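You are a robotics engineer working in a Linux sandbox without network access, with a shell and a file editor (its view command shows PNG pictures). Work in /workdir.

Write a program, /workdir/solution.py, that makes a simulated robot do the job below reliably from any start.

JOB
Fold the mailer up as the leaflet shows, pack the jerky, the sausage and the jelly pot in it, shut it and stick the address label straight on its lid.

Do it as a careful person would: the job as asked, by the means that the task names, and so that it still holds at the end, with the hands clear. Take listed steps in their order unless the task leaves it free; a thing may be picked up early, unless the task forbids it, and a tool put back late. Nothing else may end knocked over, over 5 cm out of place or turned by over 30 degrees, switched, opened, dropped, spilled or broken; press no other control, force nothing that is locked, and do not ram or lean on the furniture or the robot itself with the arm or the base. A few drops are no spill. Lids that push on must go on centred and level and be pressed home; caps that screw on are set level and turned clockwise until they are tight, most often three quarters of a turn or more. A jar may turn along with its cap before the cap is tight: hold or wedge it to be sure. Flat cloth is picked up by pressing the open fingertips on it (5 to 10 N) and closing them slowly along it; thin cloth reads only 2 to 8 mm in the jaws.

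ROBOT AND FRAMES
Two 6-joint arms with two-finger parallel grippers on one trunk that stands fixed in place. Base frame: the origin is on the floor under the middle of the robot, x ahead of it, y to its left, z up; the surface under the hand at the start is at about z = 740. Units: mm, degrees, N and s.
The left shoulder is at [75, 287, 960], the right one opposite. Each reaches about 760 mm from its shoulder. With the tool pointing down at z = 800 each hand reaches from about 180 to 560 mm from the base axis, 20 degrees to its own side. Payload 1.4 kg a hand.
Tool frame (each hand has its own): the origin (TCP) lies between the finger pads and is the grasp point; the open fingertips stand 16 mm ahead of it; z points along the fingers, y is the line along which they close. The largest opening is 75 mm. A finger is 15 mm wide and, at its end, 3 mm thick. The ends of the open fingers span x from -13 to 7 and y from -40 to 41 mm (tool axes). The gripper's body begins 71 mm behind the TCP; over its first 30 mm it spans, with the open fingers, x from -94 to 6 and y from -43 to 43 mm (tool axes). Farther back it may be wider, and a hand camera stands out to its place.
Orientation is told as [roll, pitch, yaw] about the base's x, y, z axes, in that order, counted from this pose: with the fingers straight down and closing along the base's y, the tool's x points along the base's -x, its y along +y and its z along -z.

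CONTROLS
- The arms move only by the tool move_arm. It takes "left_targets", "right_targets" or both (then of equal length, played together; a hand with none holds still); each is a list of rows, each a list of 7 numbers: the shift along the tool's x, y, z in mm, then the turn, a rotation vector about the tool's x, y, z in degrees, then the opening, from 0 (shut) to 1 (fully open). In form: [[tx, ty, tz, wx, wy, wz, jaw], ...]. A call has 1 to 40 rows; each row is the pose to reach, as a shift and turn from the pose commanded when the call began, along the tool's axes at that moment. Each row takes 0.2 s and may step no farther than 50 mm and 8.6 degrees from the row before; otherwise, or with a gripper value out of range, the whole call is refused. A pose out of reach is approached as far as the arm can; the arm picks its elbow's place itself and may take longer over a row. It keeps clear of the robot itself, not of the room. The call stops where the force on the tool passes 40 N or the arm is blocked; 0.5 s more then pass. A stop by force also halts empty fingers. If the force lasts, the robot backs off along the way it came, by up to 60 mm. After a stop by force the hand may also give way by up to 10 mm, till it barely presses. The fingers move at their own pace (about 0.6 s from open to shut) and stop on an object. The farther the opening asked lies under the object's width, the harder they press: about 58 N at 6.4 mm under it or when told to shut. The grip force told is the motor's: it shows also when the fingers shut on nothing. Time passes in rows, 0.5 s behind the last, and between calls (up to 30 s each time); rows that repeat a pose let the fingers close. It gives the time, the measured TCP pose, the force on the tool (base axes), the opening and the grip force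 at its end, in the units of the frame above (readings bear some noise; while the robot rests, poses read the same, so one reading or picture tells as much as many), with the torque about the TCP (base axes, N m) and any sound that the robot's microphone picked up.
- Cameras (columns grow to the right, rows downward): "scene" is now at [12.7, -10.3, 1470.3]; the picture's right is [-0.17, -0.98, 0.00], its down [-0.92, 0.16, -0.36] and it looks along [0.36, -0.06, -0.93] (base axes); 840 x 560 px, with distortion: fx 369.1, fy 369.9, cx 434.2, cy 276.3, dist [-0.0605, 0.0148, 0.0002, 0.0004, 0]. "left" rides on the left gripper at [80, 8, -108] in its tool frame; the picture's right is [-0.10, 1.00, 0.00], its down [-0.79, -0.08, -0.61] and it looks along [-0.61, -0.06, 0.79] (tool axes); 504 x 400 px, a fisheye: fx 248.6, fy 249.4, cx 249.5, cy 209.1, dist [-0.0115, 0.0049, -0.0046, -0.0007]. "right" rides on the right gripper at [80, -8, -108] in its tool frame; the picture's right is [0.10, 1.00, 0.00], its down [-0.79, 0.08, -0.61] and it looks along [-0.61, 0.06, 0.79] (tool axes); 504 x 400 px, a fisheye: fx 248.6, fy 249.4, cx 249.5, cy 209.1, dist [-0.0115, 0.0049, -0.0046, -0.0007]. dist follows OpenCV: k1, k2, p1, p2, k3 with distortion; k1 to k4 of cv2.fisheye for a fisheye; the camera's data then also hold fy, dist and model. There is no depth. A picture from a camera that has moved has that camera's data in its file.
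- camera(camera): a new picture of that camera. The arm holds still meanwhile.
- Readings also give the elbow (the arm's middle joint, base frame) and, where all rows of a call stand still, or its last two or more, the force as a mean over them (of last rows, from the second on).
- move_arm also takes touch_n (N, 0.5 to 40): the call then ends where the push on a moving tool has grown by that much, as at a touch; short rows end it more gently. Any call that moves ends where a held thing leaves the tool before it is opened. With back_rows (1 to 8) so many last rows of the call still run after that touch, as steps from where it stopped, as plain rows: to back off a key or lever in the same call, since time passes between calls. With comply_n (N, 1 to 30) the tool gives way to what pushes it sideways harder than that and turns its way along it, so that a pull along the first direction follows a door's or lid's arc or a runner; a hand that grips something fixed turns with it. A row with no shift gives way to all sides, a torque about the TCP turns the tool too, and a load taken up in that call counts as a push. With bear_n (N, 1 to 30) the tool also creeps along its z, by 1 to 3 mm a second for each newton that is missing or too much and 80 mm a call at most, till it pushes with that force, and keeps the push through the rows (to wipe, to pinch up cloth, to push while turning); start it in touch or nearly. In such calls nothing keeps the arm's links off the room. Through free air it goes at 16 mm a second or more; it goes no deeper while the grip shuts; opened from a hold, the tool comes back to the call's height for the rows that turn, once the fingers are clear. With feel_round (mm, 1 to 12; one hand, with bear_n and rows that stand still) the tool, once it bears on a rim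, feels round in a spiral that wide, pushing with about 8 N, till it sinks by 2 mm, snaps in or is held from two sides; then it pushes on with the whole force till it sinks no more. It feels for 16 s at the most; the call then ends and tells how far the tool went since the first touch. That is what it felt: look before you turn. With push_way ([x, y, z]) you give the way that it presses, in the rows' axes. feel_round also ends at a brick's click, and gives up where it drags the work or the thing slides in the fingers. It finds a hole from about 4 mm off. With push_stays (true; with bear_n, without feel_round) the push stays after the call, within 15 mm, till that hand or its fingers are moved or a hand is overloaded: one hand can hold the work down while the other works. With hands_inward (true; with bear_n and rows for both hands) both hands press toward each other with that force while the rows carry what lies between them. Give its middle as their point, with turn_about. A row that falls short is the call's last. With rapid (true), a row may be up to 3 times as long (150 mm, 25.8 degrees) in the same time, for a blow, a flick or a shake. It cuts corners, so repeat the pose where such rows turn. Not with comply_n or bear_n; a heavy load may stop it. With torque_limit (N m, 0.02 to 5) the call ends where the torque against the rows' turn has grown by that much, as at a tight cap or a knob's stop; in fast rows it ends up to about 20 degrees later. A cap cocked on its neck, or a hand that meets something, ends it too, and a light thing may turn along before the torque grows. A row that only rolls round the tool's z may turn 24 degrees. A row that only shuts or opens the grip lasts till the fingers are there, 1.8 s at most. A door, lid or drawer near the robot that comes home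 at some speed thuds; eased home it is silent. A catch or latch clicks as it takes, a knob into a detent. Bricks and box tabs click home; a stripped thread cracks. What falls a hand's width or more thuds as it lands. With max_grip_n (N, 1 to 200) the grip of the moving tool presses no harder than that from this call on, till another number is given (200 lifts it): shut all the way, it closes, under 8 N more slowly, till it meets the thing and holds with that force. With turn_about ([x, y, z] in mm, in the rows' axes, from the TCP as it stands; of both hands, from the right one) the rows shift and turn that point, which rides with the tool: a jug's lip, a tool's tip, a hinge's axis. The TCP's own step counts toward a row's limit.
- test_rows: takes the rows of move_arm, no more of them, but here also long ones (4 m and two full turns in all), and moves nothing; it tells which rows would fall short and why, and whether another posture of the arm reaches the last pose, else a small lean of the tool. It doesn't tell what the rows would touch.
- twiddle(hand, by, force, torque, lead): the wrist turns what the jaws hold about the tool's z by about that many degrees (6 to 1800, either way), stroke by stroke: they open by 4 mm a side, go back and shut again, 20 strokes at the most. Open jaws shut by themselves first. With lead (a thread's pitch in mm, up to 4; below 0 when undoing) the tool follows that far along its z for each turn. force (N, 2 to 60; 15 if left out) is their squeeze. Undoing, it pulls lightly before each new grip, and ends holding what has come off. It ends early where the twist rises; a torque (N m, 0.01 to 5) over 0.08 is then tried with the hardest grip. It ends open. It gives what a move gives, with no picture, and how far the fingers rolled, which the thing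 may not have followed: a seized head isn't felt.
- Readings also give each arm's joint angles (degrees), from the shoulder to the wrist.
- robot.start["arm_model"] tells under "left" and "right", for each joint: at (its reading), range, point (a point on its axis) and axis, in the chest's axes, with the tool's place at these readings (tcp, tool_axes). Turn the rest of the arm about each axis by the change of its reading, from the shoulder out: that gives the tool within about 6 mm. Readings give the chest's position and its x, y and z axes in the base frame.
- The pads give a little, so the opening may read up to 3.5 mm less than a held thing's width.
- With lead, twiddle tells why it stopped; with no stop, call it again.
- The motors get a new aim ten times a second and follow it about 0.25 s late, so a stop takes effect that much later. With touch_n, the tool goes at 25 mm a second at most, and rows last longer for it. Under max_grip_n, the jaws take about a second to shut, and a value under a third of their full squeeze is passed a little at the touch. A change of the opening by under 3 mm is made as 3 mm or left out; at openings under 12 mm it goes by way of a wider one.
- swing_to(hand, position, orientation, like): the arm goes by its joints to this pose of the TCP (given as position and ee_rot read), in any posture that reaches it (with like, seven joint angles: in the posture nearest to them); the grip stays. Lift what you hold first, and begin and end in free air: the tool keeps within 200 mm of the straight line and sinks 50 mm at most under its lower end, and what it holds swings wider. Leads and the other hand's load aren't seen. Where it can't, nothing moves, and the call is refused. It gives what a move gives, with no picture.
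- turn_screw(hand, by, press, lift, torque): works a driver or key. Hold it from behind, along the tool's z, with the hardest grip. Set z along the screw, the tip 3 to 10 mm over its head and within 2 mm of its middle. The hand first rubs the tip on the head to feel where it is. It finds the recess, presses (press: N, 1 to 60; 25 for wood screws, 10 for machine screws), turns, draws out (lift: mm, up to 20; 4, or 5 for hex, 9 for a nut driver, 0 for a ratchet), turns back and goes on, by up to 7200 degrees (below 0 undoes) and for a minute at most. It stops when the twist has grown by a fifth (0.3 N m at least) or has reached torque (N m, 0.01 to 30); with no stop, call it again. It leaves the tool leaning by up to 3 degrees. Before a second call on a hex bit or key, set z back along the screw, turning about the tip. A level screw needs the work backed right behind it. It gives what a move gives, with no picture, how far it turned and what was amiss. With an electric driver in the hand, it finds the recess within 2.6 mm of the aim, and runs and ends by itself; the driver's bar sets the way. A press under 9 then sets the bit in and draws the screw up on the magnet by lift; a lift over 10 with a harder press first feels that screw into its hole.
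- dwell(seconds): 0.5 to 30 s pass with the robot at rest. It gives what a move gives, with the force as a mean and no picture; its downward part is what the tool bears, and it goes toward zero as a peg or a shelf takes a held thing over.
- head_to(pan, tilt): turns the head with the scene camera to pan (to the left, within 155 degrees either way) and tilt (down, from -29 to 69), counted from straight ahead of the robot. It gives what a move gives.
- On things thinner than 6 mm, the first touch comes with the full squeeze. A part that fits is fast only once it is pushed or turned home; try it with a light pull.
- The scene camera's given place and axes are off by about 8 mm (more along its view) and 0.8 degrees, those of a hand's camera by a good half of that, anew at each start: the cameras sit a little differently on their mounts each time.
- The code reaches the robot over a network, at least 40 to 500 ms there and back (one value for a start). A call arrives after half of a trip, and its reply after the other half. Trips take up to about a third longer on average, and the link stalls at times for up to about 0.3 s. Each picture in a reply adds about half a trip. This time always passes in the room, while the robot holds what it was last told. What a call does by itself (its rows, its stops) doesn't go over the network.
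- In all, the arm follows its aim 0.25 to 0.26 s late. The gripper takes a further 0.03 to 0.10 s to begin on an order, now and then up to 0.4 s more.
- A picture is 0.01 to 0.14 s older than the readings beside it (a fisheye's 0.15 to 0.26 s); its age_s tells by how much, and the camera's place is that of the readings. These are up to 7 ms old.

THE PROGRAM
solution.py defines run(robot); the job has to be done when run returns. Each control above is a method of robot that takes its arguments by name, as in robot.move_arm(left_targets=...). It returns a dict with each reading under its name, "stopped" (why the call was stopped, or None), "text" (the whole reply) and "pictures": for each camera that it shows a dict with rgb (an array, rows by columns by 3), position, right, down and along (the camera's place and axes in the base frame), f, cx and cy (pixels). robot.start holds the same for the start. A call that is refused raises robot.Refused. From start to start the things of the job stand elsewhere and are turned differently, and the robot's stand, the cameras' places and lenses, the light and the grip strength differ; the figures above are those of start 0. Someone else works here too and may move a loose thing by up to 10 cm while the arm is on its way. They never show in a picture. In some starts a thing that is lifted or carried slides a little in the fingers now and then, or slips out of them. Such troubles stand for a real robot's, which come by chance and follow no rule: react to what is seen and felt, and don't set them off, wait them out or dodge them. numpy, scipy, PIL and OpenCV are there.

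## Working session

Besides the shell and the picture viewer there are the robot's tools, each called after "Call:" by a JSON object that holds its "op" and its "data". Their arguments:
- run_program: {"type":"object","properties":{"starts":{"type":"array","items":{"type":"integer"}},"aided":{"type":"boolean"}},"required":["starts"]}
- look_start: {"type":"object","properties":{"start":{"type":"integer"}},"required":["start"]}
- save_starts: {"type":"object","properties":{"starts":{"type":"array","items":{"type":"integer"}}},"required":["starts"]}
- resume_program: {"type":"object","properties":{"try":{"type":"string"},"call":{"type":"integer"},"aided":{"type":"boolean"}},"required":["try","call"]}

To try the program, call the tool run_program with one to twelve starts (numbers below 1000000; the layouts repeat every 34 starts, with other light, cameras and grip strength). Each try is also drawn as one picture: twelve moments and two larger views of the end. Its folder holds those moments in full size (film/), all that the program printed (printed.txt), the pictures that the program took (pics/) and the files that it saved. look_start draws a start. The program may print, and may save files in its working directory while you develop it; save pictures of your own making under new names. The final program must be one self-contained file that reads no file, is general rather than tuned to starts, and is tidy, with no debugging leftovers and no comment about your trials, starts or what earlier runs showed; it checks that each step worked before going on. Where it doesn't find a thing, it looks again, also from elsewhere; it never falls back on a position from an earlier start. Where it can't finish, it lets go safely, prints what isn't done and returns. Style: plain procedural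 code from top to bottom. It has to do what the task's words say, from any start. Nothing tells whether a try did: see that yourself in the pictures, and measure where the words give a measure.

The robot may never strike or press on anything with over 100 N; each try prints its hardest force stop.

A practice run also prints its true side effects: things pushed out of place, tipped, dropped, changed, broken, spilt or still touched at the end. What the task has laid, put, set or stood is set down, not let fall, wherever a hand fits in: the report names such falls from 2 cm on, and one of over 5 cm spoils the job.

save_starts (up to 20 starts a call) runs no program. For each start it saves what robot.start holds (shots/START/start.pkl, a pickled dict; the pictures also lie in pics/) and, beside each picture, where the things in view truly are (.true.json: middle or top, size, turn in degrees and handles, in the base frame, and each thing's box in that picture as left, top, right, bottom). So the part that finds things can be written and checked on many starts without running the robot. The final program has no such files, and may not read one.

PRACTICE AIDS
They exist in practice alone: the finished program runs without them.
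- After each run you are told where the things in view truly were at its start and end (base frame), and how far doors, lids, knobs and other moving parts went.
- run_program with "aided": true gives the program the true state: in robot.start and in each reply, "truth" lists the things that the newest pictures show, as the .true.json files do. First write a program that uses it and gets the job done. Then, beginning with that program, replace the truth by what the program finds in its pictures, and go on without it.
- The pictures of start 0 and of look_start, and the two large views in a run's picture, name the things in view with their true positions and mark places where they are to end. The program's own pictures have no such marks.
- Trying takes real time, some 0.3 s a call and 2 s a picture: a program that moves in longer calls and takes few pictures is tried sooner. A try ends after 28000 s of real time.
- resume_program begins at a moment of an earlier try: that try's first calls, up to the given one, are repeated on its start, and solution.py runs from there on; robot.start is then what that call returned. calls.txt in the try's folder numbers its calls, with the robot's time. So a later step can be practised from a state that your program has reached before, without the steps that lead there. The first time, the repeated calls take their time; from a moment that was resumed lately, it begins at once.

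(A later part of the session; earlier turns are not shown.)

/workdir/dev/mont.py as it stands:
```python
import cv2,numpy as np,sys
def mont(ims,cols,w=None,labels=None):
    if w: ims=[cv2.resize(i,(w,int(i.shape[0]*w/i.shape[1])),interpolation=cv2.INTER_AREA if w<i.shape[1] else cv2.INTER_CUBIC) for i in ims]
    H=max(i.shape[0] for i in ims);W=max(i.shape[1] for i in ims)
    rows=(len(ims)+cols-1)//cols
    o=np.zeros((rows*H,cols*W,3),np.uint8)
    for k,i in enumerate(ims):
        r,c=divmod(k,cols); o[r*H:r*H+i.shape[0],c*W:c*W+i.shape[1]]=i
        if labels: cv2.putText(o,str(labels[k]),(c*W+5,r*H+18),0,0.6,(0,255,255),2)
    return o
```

```bash
cd /workdir; cat src/4_fold.py
```

```text
# ---------------------------------------------------------------- lifting flat panels

def hold_down(hand, point, R, bias):
    """Press the floor on the table with shut fingertips."""
    travel(hand, tip(point + 110 * Z, R, 0))
    touch = tip(point + 4 * Z, R)
    move(hand, tip(point + 25 * Z, R), step=25)
    move(hand, touch, lean(hand, touch, -4 * Z), step=8)
    spot = vec(*point[:2], where(hand)[2])
    if spot[2] > TABLE_Z + 12:
        raise Failure(f'the {hand} hand did not get down to the floor of the mailer')
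    for force in (19, 15, 12):
        if not move(hand, lean(hand, tip(spot, R), bias - force * Z), step=6):
            break


def toward_robot(way):
    across = np.cross(Z, way)
    return across if across[0] < 0 else -across


def lifter(hand, edge, way, radius):
    """What a hand needs to swing a panel up: its free edge, the way to its hinge and how far that is."""
    camera_side = toward_robot(way)
    return SimpleNamespace(hand=hand, edge=edge, way=way, radius=radius, camera_side=camera_side, ground=0, shift=0,
                           face=3 * np.sign(frame(-Z, camera_side)[:, 1] @ way))


def at_edge(lift, ahead, height, push=0, up=0, tilt=-8, back=0):
    """Shut fingertips, flat side first, `ahead` of where the edge lay; `back` leans the hand toward the robot."""
    R = rot(np.cross(Z, lift.camera_side), back) @ tilted(lift.way, tilt, lift.camera_side)
    pose = tip(lift.edge + ahead * lift.way + (lift.ground + height) * Z, R, 0, y=lift.face)
    return lean(lift.hand, pose, push * lift.way + up * Z)


def on_arc(lift, angle, reach, force=0, push=0, tilt=45, back=0, under=2):
    """Fingertips on the panel's underside, `reach` from its hinge; `push` is a force toward the hinge."""
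    c, s = cos_sin(angle)
    return at_edge(lift, lift.shift + lift.radius - reach * c - under * s, reach * s + under * (.75 - c),
                   push * c + force * s, force * c - push * s, tilt, back)


def got_to(lift):
    offset = where(lift.hand, vec(0, lift.face, TIP[2])) - lift.edge
    return offset @ lift.way, offset[2] - lift.ground


def creep_to_edge(lift, aim):
    """The fingertips would stick on the table, so they float just over it until the edge stops them."""
    height = 1.5
    move(lift.hand, at_edge(lift, aim - 4, height + 3), at_edge(lift, aim, height), step=6)
    for _ in range(14):
        ahead, over = got_to(lift)
        if aim - ahead > 12 or ahead > 9:
            break
        height += np.clip(1 - over, -1, 1)
        aim += 3.5 * (abs(1 - over) < .7 or aim - ahead > 6)
        move(lift.hand, at_edge(lift, ahead, height, .17 * (aim - ahead)))
    ahead = got_to(lift)[0]
    move(lift.hand, *[at_edge(lift, ahead, 0, 1.5, -2.5)] * 2, at_edge(lift, ahead, 0, 2.8, -1), step=4)
    lift.shift = np.clip(got_to(lift)[0], -8, 8)


def hook(lift, first_lift, crease):
    """Get the fingertips under the free edge of a flat panel and lift it by 20 degrees.

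    The edge is first raised by friction and let go, which leaves a gap under it for the second
    go. `crease` is the force that bends it.
    """
    hand = lift.hand
    travel(hand, at_edge(lift, -18, 90))
    move(hand, at_edge(lift, -18, 15), step=25)
    move(hand, at_edge(lift, -16, 3), at_edge(lift, -16, 0, 0, -3), step=8)
    lift.ground += np.clip(got_to(lift)[1], -5, 5)
    move(hand, at_edge(lift, -16, 5))
    creep_to_edge(lift, -12)
    move(hand, *(at_edge(lift, lift.shift, first_lift + more, 2.8, 2.2) for more in (-1, 0)), step=3)
    move(hand, at_edge(lift, lift.shift - 12, first_lift + 2), step=10)
    creep_to_edge(lift, lift.shift - 10)
    firm, yielding = max(2.8, crease), 10 if crease > 3 else 20
    arc = [on_arc(lift, angle, lift.radius, 1 + crease * min(1, angle / yielding), 2.8 if angle < 5 else firm, tilt, under=0)
           for angle, tilt in ((1, 0), (2, 10), (3, 20), (4, 30), (6, 40), (8, 45), (12, 45), (16, 45), (20, 45))]
    move(hand, *arc[:6], step=5)
    move(hand, *arc[6:], step=8)


# ---------------------------------------------------------------- front and back wall

def overbend(lift, start, end, tilt):
    """Bend a wall far over, and keep it there for a while, so that it springs back to upright."""
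    angles = [*np.arange(start, end, 8), end, end, end]
    follow(lift.hand, [on_arc(lift, angle, 56, tilt=tilt) for angle in angles], 22)
    dwell(30)
    move(lift.hand, on_arc(lift, 130, 56, 4, tilt=tilt), on_arc(lift, 105, 56, 2, tilt=tilt),
         on_arc(lift, 75, 56, tilt=tilt), on_arc(lift, 25, 56, tilt=55), step=15)


def look_at_walls(**expected):
    """Look with both hands aside. Bending a wall far over also bends its ears and the lid back."""
    ranges = {'front': (0, 110), 'back': (0, 110), 'lid': (-70, 50)}
    ranges.update({f'{side} {wall} ear': (-50, 130) for side in SIDE for wall in ('front', 'back')})
    park('left', 'right')
    look('left', 'right', **{name: (expected.get(name, S.box[name]), *limits) for name, limits in ranges.items()
                             if name in ('front', 'back') or S.box[PANELS[name][0]] > 30})


def fold_front_wall():
    for _ in range(6):
        way = box_way(0, 1, 0)
        lift = lifter('right', box_point(25, -131, 0), way, 69)
        hold_down('left', box_point(25, 25, 0), tilted(-way, 30, toward_robot(way)), -2.5 * way)
        if S.box['front'] < 25:
            hook(lift, 4, 4.5)
            move('right', on_arc(lift, 30, 66, 4, 3), on_arc(lift, 45, 58, 4, 1),
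                 *(on_arc(lift, angle, 55, 4.5) for angle in (60, 75, 85)), step=8)
            look('right', front=(75, 0, 110))
        else:
            travel('right', on_arc(lift, 45, 160))
            move('right', on_arc(lift, 8, 95), on_arc(lift, 12, 60), on_arc(lift, S.box['front'] - 10, 56), step=15)
        if S.box['front'] >= 25:
            overbend(lift, S.box['front'] + 10, 147, 45)
            S.box['front'] = 85
        move('right', on_arc(lift, 20, 110), on_arc(lift, 45, 160), step=25)
        lift_off('left')
        look_at_walls()
        if S.box['front'] > 72:
            return
    raise Failure('the front wall could not be folded up')


def fold_back_wall():
    """The lid is lifted by its flap; the fingertips then slide down it to the back wall."""
    for _ in range(6):
        way = box_way(0, -1, 0)
        lift = lifter('left', box_point(0, 313, 0), way, 251)
        hold_down('right', box_point(0, -24, 0), tilted(-way, 10, toward_robot(way)), -2.5 * way)
        if S.box['back'] + S.box['lid'] < 30:
            hook(lift, 35, 1.3)
            move('left', on_arc(lift, 22, 240, 1.5, 1, 60), on_arc(lift, 24, 212, 1.5, 1, 70), on_arc(lift, 28, 172, 2, 1, 70),
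                 on_arc(lift, 40, 160, 2, 0, 68), on_arc(lift, 55, 150, 2, 0, 66), on_arc(lift, 70, 140, 2, 0, 65), step=15)
            move('left', on_arc(lift, 68, 100, 2, 0, 65), on_arc(lift, 66, 56, 3, 1, 65), on_arc(lift, 85, 56, 5, 0, 60), step=12)
            look('left', back=(80, 0, 110), lid=(0, -40, 40))
        else:
            travel('left', on_arc(lift, 20, 290, tilt=55))
            move('left', on_arc(lift, 14, 255, tilt=62), on_arc(lift, 18, 130, tilt=65), on_arc(lift, 25, 56, tilt=58), step=20)
        if S.box['back'] >= 25:
            overbend(lift, S.box['back'] + 5, 149, 52)
            S.box.update(back=80, lid=-30)
        move('left', on_arc(lift, 20, 130, tilt=65), on_arc(lift, 20, 255, tilt=62), step=20)
        lift_off('right')
        look_at_walls()
        if S.box['back'] > 68:
            return
    raise Failure('the back wall could not be folded up')


def carrying_poses(hand, heading, goal):
    """Poses that pinch the front wall and slide the mailer toward `goal`, as far as the hand reaches."""
    start = vec(S.box['x'], S.box['y'], S.box['yaw'])
    change = vec(*(goal[:2] - start[:2]), wrap(goal[2] - start[2]))
    along = 35 * np.sign(box_way(1, 0, 0) @ vec(-.5, SIDE[hand], 0)) * (abs(change[2]) > 25)
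    poses = []
    for x, y, yaw in np.linspace(start, start + change, 13):
        p, R, _ = tip(vec(x, y, TABLE_Z) + rot(Z, yaw) @ vec(along, -63, 38), frame(-Z, rot(Z, yaw + heading) @ X))
        if min(ease(hand, (p + height * Z, R)) for height in (0, 70)) < 5:
            break
        poses.append(((p, R, None), {'x': x, 'y': y, 'yaw': yaw}))
    return hand, poses


def carry_to(spot):
    """Slide the mailer to a spot by its front wall, in as many bites as it takes."""
    for _ in range(6):
        if is_at(spot, 12, 5):
            return
        hands = ('right', 'left') if S.box['yaw'] < -50 else ('right',)
        hand, route = max((carrying_poses(hand, heading, vec(*S.spots[spot])) for hand in hands for heading in (0, 180)),
                          key=lambda option: len(option[1]))
        if len(route) < 2:
            break
        (p, R, _), away = route[0][0], box_way(0, -7, 0)
        travel(hand, (p + away + 70 * Z, R, 60))
        move(hand, (p + away + 12 * Z, R, None), (p, R, None), step=20)
        jaws(hand, 0, max_grip_n=30)
        move(hand, *(pose for pose, _ in route[1:]), step=15)
        jaws(hand, 45, max_grip_n=200)
        lift_off(hand, height=70)
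        S.box.update(route[-1][1])
        look_at_walls()
    raise Failure('the mailer could not be brought into place')


# ---------------------------------------------------------------- the sides

EAR_ANGLES = (-35, 0, 45, 90, 150)
# At these angles of an ear: the bearing of the wrist from the fingertips, the tilt, the camera's bearing.
EAR_HAND = {'front': ((-58, -58, -42, -10, 12), (20, 39, 45, 48, 44), (-15, -35, -55, -55, -20)),
            'back': ((12, 11, 4, -15, -35), (53, 53, 53, 50, 42), (-80, -77, -78, -90, -125))}


def hold_floor(side):
    s = -SIDE[side]
    R = rot(box_way(1, 0, 0), 15) @ tilted(box_way(s, 0, 0), 8, box_way(0, -1, 0))
    hold_down(OTHER[side], box_point(-45 * s, -15, 0), R, box_way(s, 0, 0))


def on_ear(side, wall, angle, off=(0, 0, 0)):
    """Fingertips low down on an ear's outer face; `off` shifts them outward, away from the floor and up."""
    s, e = -SIDE[side], 1 if wall == 'back' else -1
    (c, n), (ce, ne) = cos_sin(S.box[wall]), cos_sin(angle)
    up, inward = vec(0, e * c, n), vec(0, -e * n, c)
    bearing, tilt, camera = (np.interp(angle, EAR_ANGLES, values) for values in EAR_HAND[wall])
    outward, camera_side = (box_way(*(rot(Z, turn) @ X * (s, 1, 1))) for turn in (bearing - off[0] / 4, camera))
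    point = vec(97.5 * s, 61.5 * e, 1.5) + 13 * up + 45 * (ce * s * X + ne * inward) + vec(s, e, 1) * off
    return against(box_point(*point), box_way(*(ce * inward - ne * s * X)), tilted(-outward, tilt, camera_side))


def fold_ear(side, wall):
    """Push an ear round until it nearly lies against its wall; it springs back to square."""
    start = np.clip(S.box[f'{side} {wall} ear'] - 22, -55, 60)
    off = (55, 8, 4) if wall == 'back' and start < 40 else (0, 0, 0)
    travel(side, on_ear(side, wall, start, np.add(off, (0, 0, 100))))
    move(side, on_ear(side, wall, start, off), on_ear(side, wall, start), step=20)
    follow(side, [on_ear(side, wall, angle) for angle in (*np.arange(start + 15, 145, 15), 152, 152)], 4)
    dwell(8)
    move(side, *(on_ear(side, wall, angle) for angle in (130, 100, 75, 55)), step=15)
    move(side, on_ear(side, wall, 55, (45, 0, 10)), on_ear(side, wall, 55, (55, 0, 100)), step=25)


def behind_wing(side, back, lid, off=0, x=128):
    """Fingertips `off` behind the lid's wing, with back wall and lid at these angles."""
    s = -SIDE[side]
    (c, n), (cl, nl) = cos_sin(back), cos_sin(back + lid)
    point, normal = box_point(x * s, 61.5 + 69 * c + 48 * cl, 1.5 + 69 * n + 48 * nl), box_way(0, -nl, cl)
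    return against(point - off * normal, normal, tilted(unit(box_way(-s, .15, 0)), 68, box_way(0, -1, 0)))


def right_back_wall(side):
    """Push the lid forward until the back ear stands on the floor; the back wall then stays upright."""
    start = S.box['back'], S.box['lid']
    p, R, _ = behind_wing(side, *start, 25, 180)
    travel(side, (p + 40 * Z, R, 0))
    move(side, (p, R, 0), behind_wing(side, *start, 25), step=20)
    follow(side, [behind_wing(side, *angles) for angles in np.linspace(start, (92, 12), 6)], 3)
    dwell(4)
    move(side, behind_wing(side, 85, -5), behind_wing(side, 85, -5, 20), behind_wing(side, 85, -5, 20, 180), step=12)
    lift_off(side, height=40)
    S.box.update(back=85, lid=-5)


def right_front_wall(side):
    s = -SIDE[side]
    R = rot(box_way(1, 0, 0), 10) @ tilted(box_way(-s, 0, 0), 20, box_way(-s, -.7, 0))

    def at(y, z, force=0):
        return lean(side, tip(box_point(80 * s, y, z), R, 0), box_way(0, force, 0))

    travel(side, at(-105, 110))
    move(side, at(-105, 45), at(-80, 45), at(-64, 45, 1.5), step=15)
    move(side, at(-95, 50), at(-95, 110), step=20)
    S.box['front'] = 85


def raise_side(side):
    """Stand the side's outer and inner wall up as one; the fingertips stay behind the inner wall."""
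    s = -SIDE[side]
    for _ in range(5):
        lift = lifter(side, box_point(246 * s, -8, 0), box_way(-s, 0, 0), 145)
        hook(lift, 20, 1.8)
        move(side, *(on_arc(lift, angle, reach, force, push, tilt, np.interp(angle, (20, 75), (0, 25))) for angle, reach, force, push, tilt in (
            (30, 138, 1.5, 1, 50), (45, 125, 1.5, 0, 50), (60, 118, 1.5, 0, 45), (75, 118, 2, 0, 45), (88, 118, 2, 0, 45))), step=12)
        look(side, **{side + '_outer': (75, 0, 100), side + '_top': (8, 0, 40), side + '_inner': (8, 0, 40)})
        if S.box[side + ' outer'] > 40:
            p, R, _ = on_arc(lift, 90, 122)
            return in_box(p + R @ TIP)[0] * s - 105.8
    raise Failure(f'the {side} side could not be lifted')


def rolling(side, shift, angle, tilt, force, gap):
    """The inner of the open fingers on the inner wall, which has come over by this angle in all."""
    s, (c, n) = -SIDE[side], cos_sin(angle)
    inward = box_way(-s, 0, 0)
    R = rot(box_way(1, 0, 0), np.interp(angle, (150, 225), (25, 45))) @ tilted(inward, tilt, box_way(0, -1, 0))
    finger = np.sign(R[:, 1] @ inward) * gap / 2
    x = np.interp(angle, (90, 180, 270), (100.9, 98.5, 94)) + 50 * c + np.interp(angle, (90, 180, 270), (4, 2, 1.5)) * n
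    z = np.interp(angle, (180, 270), (74, 70)) + 50 * n - 2 * c
    point = box_point(s * (shift + x), np.interp(angle, (150, 225), (-8, 30)), z)
    return lean(side, tip(point, R, gap, y=finger), force * (inward * n + Z * c), vec(0, finger, TIP[2]))


def roll_over(side, shift):
    """Bend the inner wall over the ears with one finger, while the other keeps the outer wall up."""
    move(side, *(rolling(side, shift, 90, 45, 2.5, gap) for gap in range(0, 76, 15)), step=10)
    move(side, *(rolling(side, shift, *stage) for stage in (
        (105, 42, 4, 75), (120, 36, 4, 75), (135, 28, 4, 75), (150, 18, 4, 75), (165, 8, 4, 75), (185, 0, 4, 72))), step=10)


def regain_side(side):
    """Get the jaws back astride a side that has sprung open."""
    s = -SIDE[side]

    def at(x, z, tilt, gap, force=0):
        R = rot(box_way(1, 0, 0), 25) @ tilted(box_way(-s, 0, 0), tilt, box_way(0, -1, 0))
        finger = np.sign(R[:, 1] @ box_way(s, 0, 0)) * gap / 2
        return lean(side, tip(box_point(s * x, 0, z), R, gap, y=finger), box_way(-s * force, 0, 0))

    travel(side, at(185, 110, 45, OPEN))
    move(side, at(185, 35, 45, OPEN), at(140, 35, 45, OPEN, 1), at(104, 45, 45, OPEN, 3), at(104, 55, 20, 62, 3), step=12)


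def astride(side, shift, height, gap, down=0, outward=0):
    """Both fingers down along the double wall, with the crook of the hand on its top."""
    s = -SIDE[side]
    point = box_point(s * (shift + 97.5 + max(gap - 10, 0) / 2 * (outward > 0)), 35, height)
    pose = tip(point, rot(box_way(1, 0, 0), 45) @ frame(-Z, box_way(0, -1, 0)), gap)
    return lean(side, lean(side, pose, -down * Z, vec(8, 0, -65)), box_way(s * outward, 0, 0))


def lock_side(side, shift):
    """Squeeze the walls together and press the tabs into their slots."""
    move(side, *(rolling(side, shift, angle, 0, force, gap) for angle, force, gap in (
        (200, 3, 62), (212, 3, 52), (225, 2, 44), (240, 1, 34), (250, 1, 28))), step=6)
    move(side, astride(side, shift, 18, 28, 5), step=5)
    for _ in range(3):
        jaws(side, 0)
        move(side, astride(side, shift, 18, 0, 15, 5), step=6)
        move(side, astride(side, shift, 18, 20, 15, 5))
        move(side, astride(side, shift, 18, 20, 20, 4), step=8)
        if S.clicks >= 2:
            break
        move(side, astride(side, shift, 18, 20, 5), step=8)
    move(side, astride(side, shift, 25, 35), step=8)
    move(side, astride(side, shift, 115, 35), step=20)


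def wall_ranges():
    return {'front': (S.box['front'], 50, 100), 'back': (S.box['back'], 50, 100), 'lid': (S.box['lid'], -70, 50)}


def right_walls(side):
    """The ears of a wall that leans outward stand too high for a side to roll over them."""
    if 'back' not in S.fixed:
        right_back_wall(side)
        right_front_wall(side)
        look(side, **wall_ranges())


def fold_ears(side):
    carry_to('right' if side == 'right' else 'rest')
    hold_floor(side)
    for _ in range(4):
        undone = [wall for wall in ('front', 'back') if S.box[f'{side} {wall} ear'] < 78]
        if not undone:
            break
        for wall in undone:
            fold_ear(side, wall)
        look(side, **{f'{side} {wall} ear': (85, -50, 110) for wall in ('front', 'back')}, **wall_ranges())
    else:
        raise Failure(f'the {side} ears could not be folded in')
    right_walls(side)


def fold_side(side):
    """Roll a side over its ears until its tabs are heard to click in and it is seen to stand."""
    shift = raise_side(side)
    roll_over(side, shift)
    for _ in range(4):
        S.clicks = 0
        lock_side(side, shift)
        lift_off(OTHER[side])
        park('left', 'right')
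        locked = {side + ' ' + part: 90 for part in ('outer', 'top', 'inner', 'front ear', 'back ear')}
        S.box.update(locked, front=88, back=88)
        look('left', 'right', lid=(S.box['lid'], -70, 50), **{side + '_outer': (90, 20, 95)})
        if S.clicks and S.box[side + ' outer'] > 75:
            S.fixed.update(locked, front=88, back=88)
            return S.box.update(S.fixed)
        look('left', 'right', **wall_ranges(), **{side + '_outer': (50, 20, 95), side + '_top': (40, 10, 100), side + '_inner': (70, 30, 120)})
        hold_floor(side)
        right_walls(side)
        regain_side(side)
        shift = 0
    raise Failure(f'the {side} side could not be locked')
```

```bash
cd /workdir; cat src/5_pack.py src/6_close.py src/7_label.py src/9_run.py; cat dev/harness.py; cat solution.py
```

```text
# ---------------------------------------------------------------- packing

PACKING = {'sausage': (8, 3), 'jerky': (-11, 3), 'jelly pot': (-10, 23)}  # y in the mailer, height of the foot


def over_mailer(R, y):
    """The left hand's way in over the side wall, clear of the lid, with its fingertips 125 mm up."""
    return [tip(box_point(*point), R) for point in ((-190, -60, 130), (0, -50, 130), (0, y - 8, 115))]


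def push_sausage_back(R):
    def at(y, z, force=0, gap=0):
        return lean('left', tip(box_point(0, y, z), R, gap), box_way(0, force, 0))

    move('left', at(8, 55, gap=None), at(-15, 55, gap=None), at(-25, 55), at(-25, 55), at(-28, 22), step=15)
    move('left', at(-10, 20, 1), at(19, 20, 1.5), at(19, 20, 2.5), step=6)
    move('left', at(5, 25), step=15)


def put_in(name, R):
    """Set the food in the left hand down in the mailer; tells whether it was still held then."""
    y, foot = PACKING[name]
    camera_side = in_box(box_point(0, 0, 0) + R[:, 0])
    R = rot(Z, 180 - np.degrees(np.arctan2(camera_side[1], camera_side[0]))) @ R
    way_in = over_mailer(R, y)
    travel('left', way_in[0])
    if not holds(name):
        return False
    move('left', *way_in[1:], holding_pose(name, box_point(0, y, foot), R, 45))
    over, down = (holding_pose(name, box_point(0, y, foot), R, lift) for lift in (45, 1))
    trail = (where('left') - over[0] - R @ TIP) * (1, 1, 0)
    move('left', (down[0] - .7 * trail, R, None), step=10)
    held = holds(name)
    jaws('left', THINGS[name].size[1] + 9)
    if name == 'sausage':
        push_sausage_back(R)
    move('left', tip(box_point(0, y, 80), R), step=15)
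    move('left', *way_in[::-1])
    return held


def lies_in_mailer(name):
    x, y, _ = in_box(S.things[name].place)
    return abs(x) < 92 and abs(y) < 60


def pack(name):
    for _ in range(6):
        choice = pick(name, lambda: grasps(name, (0, 10, 20))[:1])
        if not choice:
            set_aside(name, room_from([rectangle(box_point(0, 0, 0), S.box['yaw'], 440, 500)]))
            continue
        done = put_in(name, choice[0])
        jaws('left', OPEN, max_grip_n=200)
        park('left')
        look('left')
        if done or locate(name) and lies_in_mailer(name):
            return S.packed.append(name)
    raise Failure(f'the {name} could not be packed')


# ---------------------------------------------------------------- shutting the lid

LID_HINGE = vec(0, 62.5, 70.7)
LID_LENGTH = 119


def lid_opening():
    return 180 - S.box['back'] - S.box['lid']


def lid_axes(opening):
    """The way along the lid and the way its inner face looks, when it stands open by this angle."""
    c, s = cos_sin(opening)
    return vec(0, -c, s), vec(0, -s, -c)


def both_hands(pose, stages, **options):
    move_hands({hand: [pose(hand, *stage) for stage in stages] for hand in SIDE}, **options)


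def look_at_lid(**expected):
    ranges = {'lid': (-60, 95), 'flap': (-10, 120), 'left wing': (-10, 110), 'right wing': (-10, 110)}
    S.box.update({name.replace('_', ' '): angle for name, angle in expected.items()})
    park('left', 'right')
    look('left', 'right', **{name: (S.box[name], *limits) for name, limits in ranges.items()})


def pinching_wing(hand, opening, fold, gap, back=0):
    """Jaws on both faces of a wing that is folded by this angle."""
    s = -SIDE[hand]
    c, n = cos_sin(fold)
    along, inward = lid_axes(opening)
    point = LID_HINGE + 90 * s * X + 72 * along + 36 * (c * s * X + n * inward)
    along, inward = lid_axes(min(opening, 102 - gap / 15))
    out = c * s * X + n * inward
    z = -unit(along + out)
    return tip(box_point(*(point - back * z)), frame(box_way(*z), box_way(*out)), gap)


def crease_wings():
    """Bend the wings past square, one at a time, as the hands would meet between them."""
    for _ in range(4):
        opening, folds = lid_opening(), {hand: S.box[hand + ' wing'] for hand in SIDE}
        if min(folds.values()) > 50:
            return
        for hand in SIDE:
            travel(hand, pinching_wing(hand, opening, folds[hand], OPEN, 55))
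        move_hands({hand: [pinching_wing(hand, opening, folds[hand], OPEN)] for hand in SIDE}, step=15)
        move_hands({hand: [pinching_wing(hand, opening / 2 + 51, folds[hand], 40), pinching_wing(hand, 102, folds[hand], 8)]
                    for hand in SIDE}, step=10)
        move_hands({hand: [(None, None, 0)] for hand in SIDE}, max_grip_n=30)
        move_hands({hand: [pinching_wing(hand, 102, fold, 0) for fold in np.linspace(folds[hand], 88, 4)] for hand in SIDE},
                   step=10, turn=6)
        for first in SIDE:
            move_hands({hand: [pinching_wing(hand, 102, 118 if hand == first else 66, 0)] for hand in SIDE}, step=10, turn=6)
            dwell(2)
        both_hands(pinching_wing, [(102, 64, 0)], step=15)
        move_hands({hand: [(None, None, 40)] for hand in SIDE}, max_grip_n=200)
        both_hands(pinching_wing, [(102, 64, 40, 55)], step=15)
        both_hands(lambda hand: (box_point(-230 * SIDE[hand], 0, 210), None, None), [()])
        look_at_lid(left_wing=63, right_wing=63)
    raise Failure('the wings of the lid could not be folded in')


def pinching_flap(opening, fold, slope, gap, back=0):
    """The left jaws on both faces of the tuck flap; `slope` is theirs, counted like the lid's opening."""
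    z = -.866 * lid_axes(slope)[0] + .5 * X
    point = LID_HINGE - 15 * X + LID_LENGTH * lid_axes(opening)[0] + 30 * lid_axes(opening - fold)[0]
    return tip(box_point(*(point - back * z)), frame(box_way(*z), box_way(-1, 0, 0)), gap)


def crease_flap():
    for _ in range(4):
        opening, fold = lid_opening(), S.box['flap']
        if fold > 48:
            return
        slope = min(70, opening - fold)
        travel('left', pinching_flap(min(opening, 105), fold, min(50, slope), OPEN, 50))
        move('left', pinching_flap(opening, fold, slope, OPEN, 50), pinching_flap(opening, fold, slope, OPEN), step=15)
        move('left', pinching_flap(opening / 2 + 55, fold / 2 + 10, slope / 2 + 40, 40), pinching_flap(110, 25, 80, 8), step=10)
        jaws('left', 0, max_grip_n=30)
        move('left', pinching_flap(110, 50, 50, 0), pinching_flap(113, 80, 25, 0), pinching_flap(122, 110, 6, 0), step=10, turn=6)
        dwell(5)
        move('left', pinching_flap(116, 65, 50, 0), step=15)
        jaws('left', 40, max_grip_n=200)
        move('left', pinching_flap(116, 65, 50, 40, 60), (box_point(-230, -40, 230), None, None), step=15)
        look_at_lid(flap=62)
    raise Failure('the tuck flap could not be folded in')


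def steering_wing(hand, opening, fold, reach, gap, force=0, drag=0, off=0, up=0):
    """One open finger presses a wing inward, `reach` from its hinge, while the other drives the lid."""
    s = -SIDE[hand]
    (c, n), (along, inward) = cos_sin(fold), lid_axes(opening)
    out, push = c * s * X + n * inward, c * inward - n * s * X
    R = rot(box_way(1, 0, 0), np.interp(opening, (30, 100), (38, 5))) @ rot(Z, 16 * s) @ \
        tilted(box_way(-s, 0, 0), 32, box_way(-s, 0, 0))
    point = LID_HINGE + s * (90 + off) * X + np.interp(opening, (40, 80), (80, 68)) * along + reach * out - 2 * push + up * Z
    pose = tip(box_point(*point), R, gap, x=6, y=np.sign(R[:, 1] @ box_way(*inward)) * (gap / 2 + 1.5))
    return lean(hand, pose, box_way(*(force * push + drag * inward)))


def enter_wings():
    """Lower the lid with the wings held in, so far that they stay caught between the side walls."""
    opening = max(lid_opening(), 78)
    for hand in SIDE:
        travel(hand, steering_wing(hand, opening, 62, 46, 70, off=70))
    both_hands(steering_wing, [(opening, 62, 46, 70, 0, 0, 10), (opening - 2, 75, 46, 68, 1),
                               (opening - 6, 90, 45, 58, 1.5), (opening - 8, 104, 43, 50, 2)], step=10)
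    both_hands(steering_wing, [stage for stage in (
        (90, 104, 42, 48, 2, .4), (75, 103, 40, 46, 2, .7), (60, 103, 38, 44, 2, 1), (48, 102, 36, 42, 1.8, 1),
        (32, 96, 34, 42, 1.5, 1.2)) if stage[0] < opening - 8], step=10)
    both_hands(steering_wing, [(24, 91, 24, 28, .5, 1.8), (16, 90, 18, 18, 0, 2.2)], step=8)
    dwell(4)
    both_hands(steering_wing, [(30, 88, 26, 40), (42, 88, 34, 60, 0, 0, 25), (42, 88, 34, 60, 0, 0, 70, 30)], step=10)
    look_at_lid(lid=30, left_wing=85, right_wing=85)


def over_flap(opening, fold, force=0, slope=None, gap=None, on_lid=False, up=0):
    """The left jaws astride the ridge of lid and flap. Without a gap they hold the flap at this fold."""
    (along, inward), (flap_along, flap_inward) = lid_axes(opening), lid_axes(opening - fold)
    front = LID_HINGE + LID_LENGTH * along + 38 * flap_along - 2 * flap_inward
    back = LID_HINGE + (LID_LENGTH - 38) * along - 2 * inward
    across, gap = (vec(0, *cos_sin(slope)), gap) if gap else (unit(back - front), np.linalg.norm(back - front))
    middle = back - across * gap / 2 if on_lid else front + across * gap / 2
    R = frame(box_way(.45, across[2], -across[1]), box_way(-1, 0, 0))
    return lean('left', tip(box_point(*(middle + vec(-10, 0, up))), R, gap, x=6), -force * Z)


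def tuck_flap():
    """Squeeze the flap in so that it clears the front wall, and press the lid home."""
    opening, fold = lid_opening(), S.box['flap']
    travel('left', over_flap(opening, fold, 0, 10, OPEN, up=25), 210)
    move('left', over_flap(opening, fold, 0, 10, OPEN), over_flap(opening - 3, 85, 1.5, 8, OPEN),
         over_flap(opening - 6, 105, 2.5, 8, 65), step=10)
    move('left', over_flap(max(45, opening - 9), 118, 3), over_flap(45, 118, 3.5), step=10)
    move('left', over_flap(32, 118, 3.5), step=10)
    move('left', over_flap(20, 112, 3.5), step=10)
    move('left', over_flap(18, 100, 3.5, 25, 50, True), over_flap(16, 100, 3.5, 12, 72, True), step=10)
    move('left', over_flap(0, 90, 4, 12, 72, True), over_flap(0, 90, 10, 12, 72, True), step=8)
    dwell(10)
    move('left', over_flap(0, 90, 0, 12, 72, True, 10), over_flap(0, 90, 0, 12, 72, True, 130), step=20)
    look_at_lid(lid=90, flap=89, left_wing=89, right_wing=89)


def shut_lid():
    for _ in range(6):
        if lid_opening() < 8:
            return
        if lid_opening() < 85 and min(S.box['left wing'], S.box['right wing']) > 70:
            tuck_flap()
        else:
            enter_wings()
    raise Failure('the lid could not be shut')


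# ---------------------------------------------------------------- the label

LABEL_SPOT = vec(25, 0, 69)  # on the lid, beside the print
LABEL_REACH = 68  # of the held label beyond the fingertips
LABELLING_X = 460


def push_mailer_away():
    """The hand that lays the label needs room between the mailer and the robot."""
    for _ in range(4):
        lack = LABELLING_X - S.box['x']
        if lack < 15:
            return
        R = tilted(box_way(0, 1, 0), 8, box_way(-1, 0, 0))

        def at(y, z, force=0):
            return lean('left', tip(box_point(0, y, z), R, 0), box_way(0, force, 0))

        travel('left', at(-90, 110))
        move('left', at(-90, 25), at(-68, 25, 2), at(min(lack, 45) - 68, 25, 2.5), step=12)
        move('left', at(-80, 30), at(-80, 110), step=20)
        S.box['x'], S.box['y'], _ = box_point(0, min(lack, 45), 0)
        park('left')
        look('left')


def label_grip(way, point, tilt, swing, camera, gap):
    """The right hand's lower fingertip at `point`. The plane between the jaws dips toward `way`; the hand swings in it."""
    R = tilted(way, tilt, camera * np.cross(Z, way))
    upward = np.sign(R[2, 1])
    return tip(point, rot(upward * R[:, 1], swing) @ R, gap, y=-upward * gap / 2)


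def taking_poses(grip, shift=0):
    """Under the label's free end, up with it between the jaws, and off its backing."""
    way = label_way()
    end = S.things['label'].place + THINGS['label'].face * Z - 42 * way + shift
    return [label_grip(way, end + ahead * way + height * Z, *grip, gap) for ahead, height, gap in (
        (-15, 50, 45), (-12, -12, 45), (13, -20, 45), (13, -10, 45), (11, -2, 45), (13, 6, 45),
        (13, 6, 0), (18, 20, 0), (26, 40, 0), (30, 65, 0), (30, 95, 0))]


def laying_poses(grip, aside=0, reach=LABEL_REACH):
    """The label's far end onto the lid, the rest after it, and the fingers out from under it."""
    (c, s), far = cos_sin(50), 42
    return [label_grip(box_way(0, 1, 0), box_point(*(LABEL_SPOT + (aside, far - back, height))), tilt, *grip[1:], gap)
            for back, height, tilt, gap in (
                (reach * s, reach * c + 40, 50, 0), (reach * s, reach * c + 12, 50, 0), (reach * s, reach * c, 50, 0),
                (reach * .88, 30, 55, 0), (reach * .95, 16, 58, 0), (reach * .98, 7, 60, 0),
                (reach * .98, 7, 60, 16), (92, 7, 60, 16), (100, 70, 45, 16))]


def best_grip(shift=0):
    """The ease, in taking and laying, of the best tilt, swing and camera's side for the label; and those."""
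    options = []
    for grip in ((tilt, swing, camera) for tilt in (45, 40, 35) for swing in range(-45, 46, 15) for camera in (1, -1)):
        room = min(12, *(ease('right', pose) for pose in taking_poses(grip, shift) + laying_poses(grip)))
        options.append((3 * room + grip[0] - .3 * abs(grip[1]), room, grip))
    return max(options)[1:]


def take_label():
    """Gives the grip with which the label is held."""
    for _ in range(4):
        before = locate('label').place
        _, grip = best_grip()
        travel('right', taking_poses(grip)[0])
        seen = find_thing(take_picture('right'), 'label', before, 60)
        if not seen or np.linalg.norm(seen.place - before) > 15:
            park('right')
            continue
        S.things['label'] = seen
        poses = taking_poses(grip)
        move('right', *poses[1:3], step=10)
        move('right', *poses[3:6], step=4)
        move('right', poses[6], poses[6], poses[6], step=10)
        move('right', *poses[7:], step=5)
        return grip
    raise Failure('the label could not be taken')


def press_label(y, gap):
    R = tilted(unit(box_way(1, -.3, 0)), 35, box_way(-1, 0, 0))
    point = box_point(*(LABEL_SPOT + y * Y))
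    return [tip(point + 10 * Z, R, gap), lean('left', tip(point, R, gap), -6 * Z)]


def stick_label():
    push_mailer_away()
    grip = take_label()
    poses = laying_poses(grip)
    travel('right', poses[0], 160)
    look('left')
    take_picture('right')
    move('right', poses[1], step=10)
    move('right', *poses[2:6], step=4)
    over, down = press_label(15, 0)
    travel('left', (over[0] + 50 * Z, *over[1:]))
    move('left', over, down, step=10)
    move('right', poses[6], poses[6], step=4)
    move('right', poses[7], step=3)
    move('right', poses[8], step=15)
    move('left', over, step=10)
    park('right')
    for y in (33, 0, -17, -33):
        over, down = press_label(y, 0)
        move('left', over, down, down, over, step=10)
    lift_off('left', height=70)
    park('left')
    look('left', 'right')


# ---------------------------------------------------------------- the job

STEPS = (
    ('finding the blank', calibrate),
    ('making room', make_room),
    ('laying out the blank', lay_out_blank),
    ('folding up the front wall', fold_front_wall),
    ('folding up the back wall', fold_back_wall),
    ('turning', lambda: carry_to('right')),
    ('folding in the right ears', lambda: fold_ears('right')),
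    ('locking the right side', lambda: fold_side('right')),
    ('folding in the left ears', lambda: fold_ears('left')),
    ('locking the left side', lambda: fold_side('left')),
    ('packing the sausage', lambda: pack('sausage')),
    ('packing the jerky', lambda: pack('jerky')),
    ('packing the jelly pot', lambda: pack('jelly pot')),
    ('folding in the wings of the lid', crease_wings),
    ('folding in the tuck flap', crease_flap),
    ('shutting the lid', shut_lid),
    ('sticking the label on', stick_label),
)


def begin(robot):
    S.robot, S.reply = robot, robot.start
    S.command = {hand: (*read_pose(hand), min(OPEN, jaw_gap(hand))) for hand in SIDE}
    S.errors = {'scene': np.zeros(6), 'left': np.zeros(15), 'right': np.zeros(15)}
    S.adrift, S.things, S.packed, S.fixed, S.clicks = set(SIDE), {}, [], {}, 0
import sys,os,glob,pickle,time,traceback; sys.path.insert(0,'/workdir/dev')
import numpy as np, cv2, main
from main import *
np.set_printoptions(precision=1,suppress=True,linewidth=200)
SH={'front':('front wall','F'),'back':('back wall','B'),'lid':('lid','lid'),'flap':('tuck flap','tf')}
for s in('left','right'):
    for a,b,c in(('front ear','front ear','fe'),('back ear','back ear','be'),('wing','lid wing','w'),('outer','outer wall','o'),('top','wall top','t'),('inner','inner wall','i')): SH[f'{s} {a}']=(f'{s} {b}',s[0]+c)
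H=SimpleNamespace(n=0,truth={},now={},last={},verbose=0,dump=0,k=0)
def tang(n):
    t=H.now.get('mailer '+SH[n][0]); return t['now'] if t else None
def changes():
    o=[]; m=H.now.get('mailer')
    if m:
        v=(*m['centre'],m['yaw'],m['tilt'])
        if np.abs(np.subtract(v,H.last.get('M',0))).max()>1.5: H.last['M']=v; o.append('M%.0f,%.0f,%.0f y%.0f t%.0f'%(v[0],v[1],v[2]-741,v[3],v[4]))
    for n in SH:
        a=tang(n)
        if a is not None and abs(a-H.last.get(n,0))>1.4: H.last[n]=a; o.append(f'{SH[n][1]}={a:.0f}')
    for n in FOODS+('address label','label feeder'):
        t=H.now.get(n)
        if t and n not in getattr(S,'packed',()):
            v=(*t['centre'],t['yaw'],t['tilt'])
            if np.abs(np.subtract(v,H.last.get(n,0))).max()>2: H.last[n]=v; o.append(n[:5]+'%.0f,%.0f,%.0f y%.0f t%.0f'%(v[0],v[1],v[2]-740,v[3],v[4]))
    return ' '.join(o)
def caller():
    f=[x for x in traceback.extract_stack() if x.filename.endswith('main.py') and x.name not in('call','send','move','move_hands','jaws','dwell','take_picture','travel','park','look','follow','lift_off','both_hands','<listcomp>')]
    return f'{f[-1].name[:12]}:{f[-1].lineno}' if f else ''
class Spy:
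    def __init__(s,r): s.r=r; s.start=r.start; s.Refused=r.Refused
    def __getattr__(s,n):
        def f(**k):
            r=getattr(s.r,n)(**k); H.n+=1
            if r.get('truth') is not None: H.now={t['name']:t for t in r['truth']}; H.truth.update(H.now)
            c=changes(); x=[f'{k}:{r[k]}'[:150] for k in r if 'out of reach' in k or k=='heard']+([f"STOP {r['stopped']}"[:110]] if r.get('stopped') else [])
            if (c and n!='camera') or x or (H.verbose and n=='move_arm'):
                hs=[h for h in SIDE if h+'_targets' in k]; old=S.reply; t=''
                if hs and hasattr(S,'box'):
                    S.reply=r; t=' '.join(f"{h[0]}{in_box(where(h)).round().astype(int)}g{jaw_gap(h):.0f}".replace('  ',' ') for h in hs); S.reply=old
                print(f"  {H.n} {caller()} {c}",t,*x)
            elif c: print(f"  {H.n} seen {c}")
            return r
        return f
def overlay(v,lines=True):
    im=v.rgb[...,::-1].copy(); g=np.log(.45)/np.log(np.clip(np.median(im)/255,.1,.8)); im=(255*(im/255.)**min(1,g)).astype(np.uint8)
    im=cv2.resize(im,None,fx=2,fy=2,interpolation=cv2.INTER_CUBIC); uv=project(v,card_points(S.box)[0])*2+.5
    for p in np.split(uv,RIM_ENDS)*lines: cv2.polylines(im,[(p*16).astype(np.int32)],True,(0,255,0),1,cv2.LINE_AA,4)
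    return im
_look=main.look
def look(*a,**k):
    t0=time.process_time(); before=dict(S.box); V=_look(*a,**k); m=H.truth.get('mailer'); o=''
    if m:
        T={n:(H.truth.get('mailer '+SH[n][0]) or {}).get('now') for n in SH}
        o=f"err {S.box['x']-m['centre'][0]:.1f},{S.box['y']-m['centre'][1]:.1f},{wrap(S.box['yaw']-m['yaw']):.1f} "+' '.join(f"{SH[n][1]}={S.box[n]:.0f}/{T[n]:.0f}" for n in SH if T[n] is not None and (abs(S.box[n]-T[n])>3 or (n.replace(' ','_') in k or n in k) and abs(T[n]-before[n])>3))
    else: o=f"{S.box['x']:.0f},{S.box['y']:.0f},{S.box['yaw']:.0f} "+' '.join(f"{SH[n][1]}={S.box[n]:.0f}" for n in SH if abs(S.box[n]-before[n])>3)
    print(f"  {H.n} LOOK {caller()} d{disagreement(V[0]):.3f} {time.process_time()-t0:.1f}s",o)
    est=dict(S.box)
    if H.cheat:
        for n in SH:
            if tang(n) is not None or SH[n][0] and H.truth.get('mailer '+SH[n][0]): S.box[n]=H.truth['mailer '+SH[n][0]]['now']
    if H.dump: pickle.dump(dict(before=before,after=est,a=a,k=k,table=S.table,truth=dict(H.truth),views=[{x:y for x,y in vars(v).items() if not(isinstance(y,np.ndarray) and y.ndim==2 and y.size>9)} for v in V]),open(f'look{H.n:04d}.pkl','wb'))
    return V
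main.look=look
_ft=main.find_thing
def find_thing(view,name,*a,**k):
    f=_ft(view,name,*a,**k); t=H.now.get('address label' if name=='label' else name)
    print(f"  {H.n} find {name} {view.camera}",f and f"{f.score:.2f} "+(f"err {(f.place-t['centre'])[:2]} {wrap(2*(f.turn-t['yaw']-90*(name=='label')))/2*(name!='jelly pot'):.0f}" if t else f"{f.place[:2]} {f.turn}")); return f
main.find_thing=find_thing
def key(r): return vec(r['time'],sum(r['left_position']),sum(r['right_position']),sum(r['left_ee_rot']),sum(r['right_ee_rot']))
def drive(robot,stop=99,verbose=0,dump=1,steps=None,after=None,cheat=0):
    begin(Spy(robot)); k=0; out=sys.stdout; t00=time.time(); log=[]
    if robot.start['time']>0:
        d=lambda f:np.abs((vec(*map(float,os.path.basename(f)[:-4].split('_')))-key(robot.start))*[.5,3,3,3,3]).sum()-1e-5*(os.path.getmtime(f)-time.time())
        f=min(glob.glob('/workdir/dev/ck2/*.pkl'),key=d); a,b=pickle.load(open(f,'rb')); vars(S).update(a); vars(H).update(b); k=H.k; print('checkpoint',round(d(f),1),k,H.n)
    H.verbose=verbose; H.cheat=cheat; H.dump=dump; steps=steps or main.STEPS
    sys.stdout=open('log.txt','w')
    try:
        for i in range(k,len(steps)+1):
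            H.k=i
            if i: pickle.dump(({k:v for k,v in vars(S).items() if k not in('robot','reply')},vars(H)),open('/workdir/dev/ck2/%.1f_%.1f_%.1f_%.1f_%.1f.pkl'%tuple(key(S.reply)),'wb'))
            log.append(f'{i}@{H.n}')
            if i>=min(stop,len(steps)): break
            print(f"== {i} {steps[i][0]} call {H.n} t{S.reply['time']:.0f} real {time.time()-t00:.0f}"); steps[i][1]()
        if after: after()
    except Failure as e: print('FAILURE',e); log.append(f'FAILURE {e}')
    except Exception: traceback.print_exc(file=sys.stdout); log.append(traceback.format_exc()[-500:])
    finally: sys.stdout.close(); sys.stdout=out
    print(*log,f'real {time.time()-t00:.0f}s')
import sys; sys.path.insert(0,'/workdir/dev')
from harness import *
def run(robot): drive(robot)
```

```bash
cd /workdir; cat dev/log.sh; cat dev/lk.py; cat dev/t15.py; cat dev/v.py; ls runs/083_start4; tail -60 runs/083_start4/log.txt | cut -c1-220
```

```text
#!/bin/bash
d=$(ls -d /workdir/runs/${1}* | sort | tail -1); echo $d; cat $d/log.txt
#!/usr/bin/env python3
"""lk.py run call [t|e|n] [zoom] : montage of a dumped look with model overlay (truth angles / estimate / none)"""
import sys,glob,pickle; sys.path.insert(0,'/workdir/dev')
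from harness import *
from mont import mont
class Rb:
    Refused=KeyError
    def camera(s,camera): return {'pictures':{camera:s.p},'heard':None}
def load(f):
    d=pickle.load(open(f,'rb')); S.table=d['table']; V=[]
    for v in d['views']:
        v=SimpleNamespace(**v); main.add_colours(v); V.append(v)
    d['true']={**d['after'],**{n:d['truth']['mailer '+SH[n][0]]['now'] for n in SH if 'mailer '+SH[n][0] in d['truth']}}
    return d,V
def show(v,box,r=230):
    S.box=box; im=overlay(v) if box.get('draw',1) else overlay(v,False); c=project(v,box_point(0,0,30))*2
    r=r if v.camera=='scene' else int(r*1.6)
    x,y=np.clip(c,r,np.array(im.shape[1::-1])-r).astype(int); im=im[max(0,y-r):y+r,max(0,x-r):x+r]
    return im if v.camera=='scene' else im[::-1,::-1]
if __name__=='__main__':
    ims=[]; mode=sys.argv[3] if len(sys.argv)>3 else 't'
    for c in sys.argv[2].split(','):
        d,V=load(glob.glob(f'/workdir/runs/{sys.argv[1]}*/look{int(c):04d}.pkl')[0])
        ims+=[show(v,{**(d['true'] if mode=='t' else d['after']),'draw':mode!='n'},int(sys.argv[4]) if len(sys.argv)>4 else 230) for v in V]
    cv2.imwrite('/workdir/dev/a.png',mont([np.ascontiguousarray(i) for i in ims],3,560,['']*len(ims)))
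import sys,glob,pickle,time; sys.path.insert(0,'/workdir/dev')
from lk import *
import harness
for f in sorted(glob.glob(f'/workdir/runs/{sys.argv[1]}/look*.pkl')):
    d,V=load(f)
    if not d['k'] or len(sys.argv)>2 and f[-8:-4].lstrip('0') not in sys.argv[2].split(','): continue
    it=iter(V); main.take_picture=lambda c:next(it); S.box=dict(d['before']); k=dict(d['k'])
    for n in list(k):
        if 'ear' in n: v=k.pop(n); k[n]=(v[0],-50,140)
    t0=time.time(); harness._look(*d['a'],**k); T=d['true']; m=d['truth']['mailer']
    print(f[14:-4].replace('start','').replace('look',''),f"d{disagreement(V[0]):.3f} {time.time()-t0:.1f}s {S.box['x']-m['centre'][0]:.1f},{S.box['y']-m['centre'][1]:.1f},{wrap(S.box['yaw']-m['yaw']):.1f}",' '.join(f"{SH[n][1]}={S.box[n]:.0f}/{T[n]:.0f}"+'!'*int(abs(S.box[n]-T[n])>5) for n in SH if abs(S.box[n]-T[n])>5 or n.replace(' ','_') in k))
#!/usr/bin/env python3
"""v.py [run] [-c cam] [-n last n] [-s start idx] [-w width] [-k cols] [--crop x0,y0,x1,y1 (scene)]"""
import sys,glob,argparse,os;sys.path.insert(0,'/workdir/dev')
from mont import *
a=argparse.ArgumentParser();a.add_argument('run',nargs='?');a.add_argument('-c',default='');a.add_argument('-n',type=int,default=6);a.add_argument('-w',type=int,default=600);a.add_argument('-k',type=int,default=3);a.add_argument('--crop',default='220,90,640,400');a.add_argument('-i');a.add_argument('-o',default='a');a.add_argument('-f',action='store_true')
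a=a.parse_args()
ds=sorted(glob.glob('/workdir/runs/*'),key=lambda d:(int(os.path.basename(d).split('_')[0]),d))
d=[x for x in ds if os.path.basename(x).startswith(a.run)][-1] if a.run else ds[-1]
fs=sorted(glob.glob(d+('/film/*' if a.f else f'/pics/*{a.c}')+'.png'),key=lambda f:int(os.path.basename(f).split('_')[0]))
print(d,' '.join(os.path.basename(f)[:-4].replace('scene','s').replace('left','l').replace('right','r').replace('_','') for f in fs[-60:]))
if a.i: ids=[int(x) for x in a.i.split(',')]; fs=[f for f in fs if int(os.path.basename(f).split('_')[0]) in ids]
else: fs=fs[-a.n:]
x0,y0,x1,y1=map(int,a.crop.split(','))
ims=[]
for f in fs:
    im=cv2.imread(f)
    im=im[y0:y1,x0:x1] if im.shape[1]>600 else im[::-1,::-1]
    g=np.log(.45)/np.log(np.clip(np.median(im)/255,.1,.8)); ims.append((255*(im/255.)**min(1,g)).astype(np.uint8))
cv2.imwrite(f'/workdir/dev/{a.o}.png',mont(ims,min(a.k,len(ims)),a.w,[os.path.basename(f)[:-4] for f in fs]))
calls.txt
film
film.png
log.txt
look0592.pkl
look0606.pkl
look0612.pkl
look0622.pkl
pics
printed.txt
solution.py
== 15 shutting the lid call 580 t1026 real 0
  583 enter_wings:1695 lid=-17 lw=97 rw=105 l[-81 73 145]g50 r[ 79 69 146]g50
  584 enter_wings:1697 M406,-23,0 y-90 t0 lid=45 lw=101 rw=104 l[-80  0 103]g42 r[ 82 -1 102]g42
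  585 enter_wings:1700 M403,-23,0 y-90 t0 lid=75 lw=89 rw=89 l[-94 -9 79]g18 r[95 -8 80]g18
  587 enter_wings:1702 lid=52 l[-159  9 139]g60 r[158  7 139]g60
  588 look_at_lid:1611 B=91 l[-403 -77 207]g60
  592 LOOK look_at_lid:1612 d0.000 1.2s err 0.5,-3.2,-0.2 B=88/91 lid=56/52 lw=72/88 rw=99/88
  594 tuck_flap:1721 lid=67 tf=77 l[ -6 -32 99]g65
  595 tuck_flap:1723 M408,-22,0 y-91 t0 l[-11 -31 110]g42
  596 tuck_flap:1724 lid=75 l[-13 -40 91]g42
  597 tuck_flap:1725 lid=81 l[-12 -44 76]g45
  598 tuck_flap:1726 lid=78 tf=66 l[-10 -52 84]g72
  599 tuck_flap:1727 F=91 lid=87 tf=51 l[-11 -54 69]g72
  600 tuck_flap:1728 tf=47 
  601 tuck_flap:1729 lid=62 tf=53 l[ -7 -54 193]g72
  606 LOOK look_at_lid:1612 d0.002 1.1s err 1.1,-2.6,-0.5 F=88/91 lid=95/62 tf=82/53 lw=57/89 rw=69/89
== 16 sticking the label on call 606 t1102 real 93
  607 push_mailer_:1762 lid=67 l[ 1 -90 110]g0
  608 push_mailer_:1763 M463,-24,0 y-90 t0 lid=70 tf=92 l[ 3 -14 28]g0
  609 push_mailer_:1764 lid=62 tf=66 l[ -3 -79 105]g0
  612 LOOK push_mailer_:1767 d0.003 0.1s err 0.9,-2.7,-0.1 lid=96/62 tf=83/66 lw=57/89 rw=68/89
  613 find label scene 0.76 err [ 1. -4.] 0
  615 find label right 0.86 err [ 2. -3.] 1
  617 take_label:1818 addre388,-324,82 y-109 t0 r[297 -89 95]g46
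  618 take_label:1819 addre410,-332,75 y-108 t0 r[ 291 -101  82]g0
  622 LOOK stick_label:1836 d0.000 2.1s err 1.7,-1.5,179.9 lid=98/62 tf=83/66 lw=57/89 rw=70/89
  623 seen B=90
  625 stick_label:1839 lid=79 r[-23 20 88]g0
  626 stick_label:1841 B=91 l[265 69 221]g0 left hand out of reach, approached as far as the arm can:row 19 (row 19: joint 4 at its end (1 is at the shoulder); short by 13.0 mm and 5.0 degrees)
FAILURE the left hand could not get there: out of reach
```

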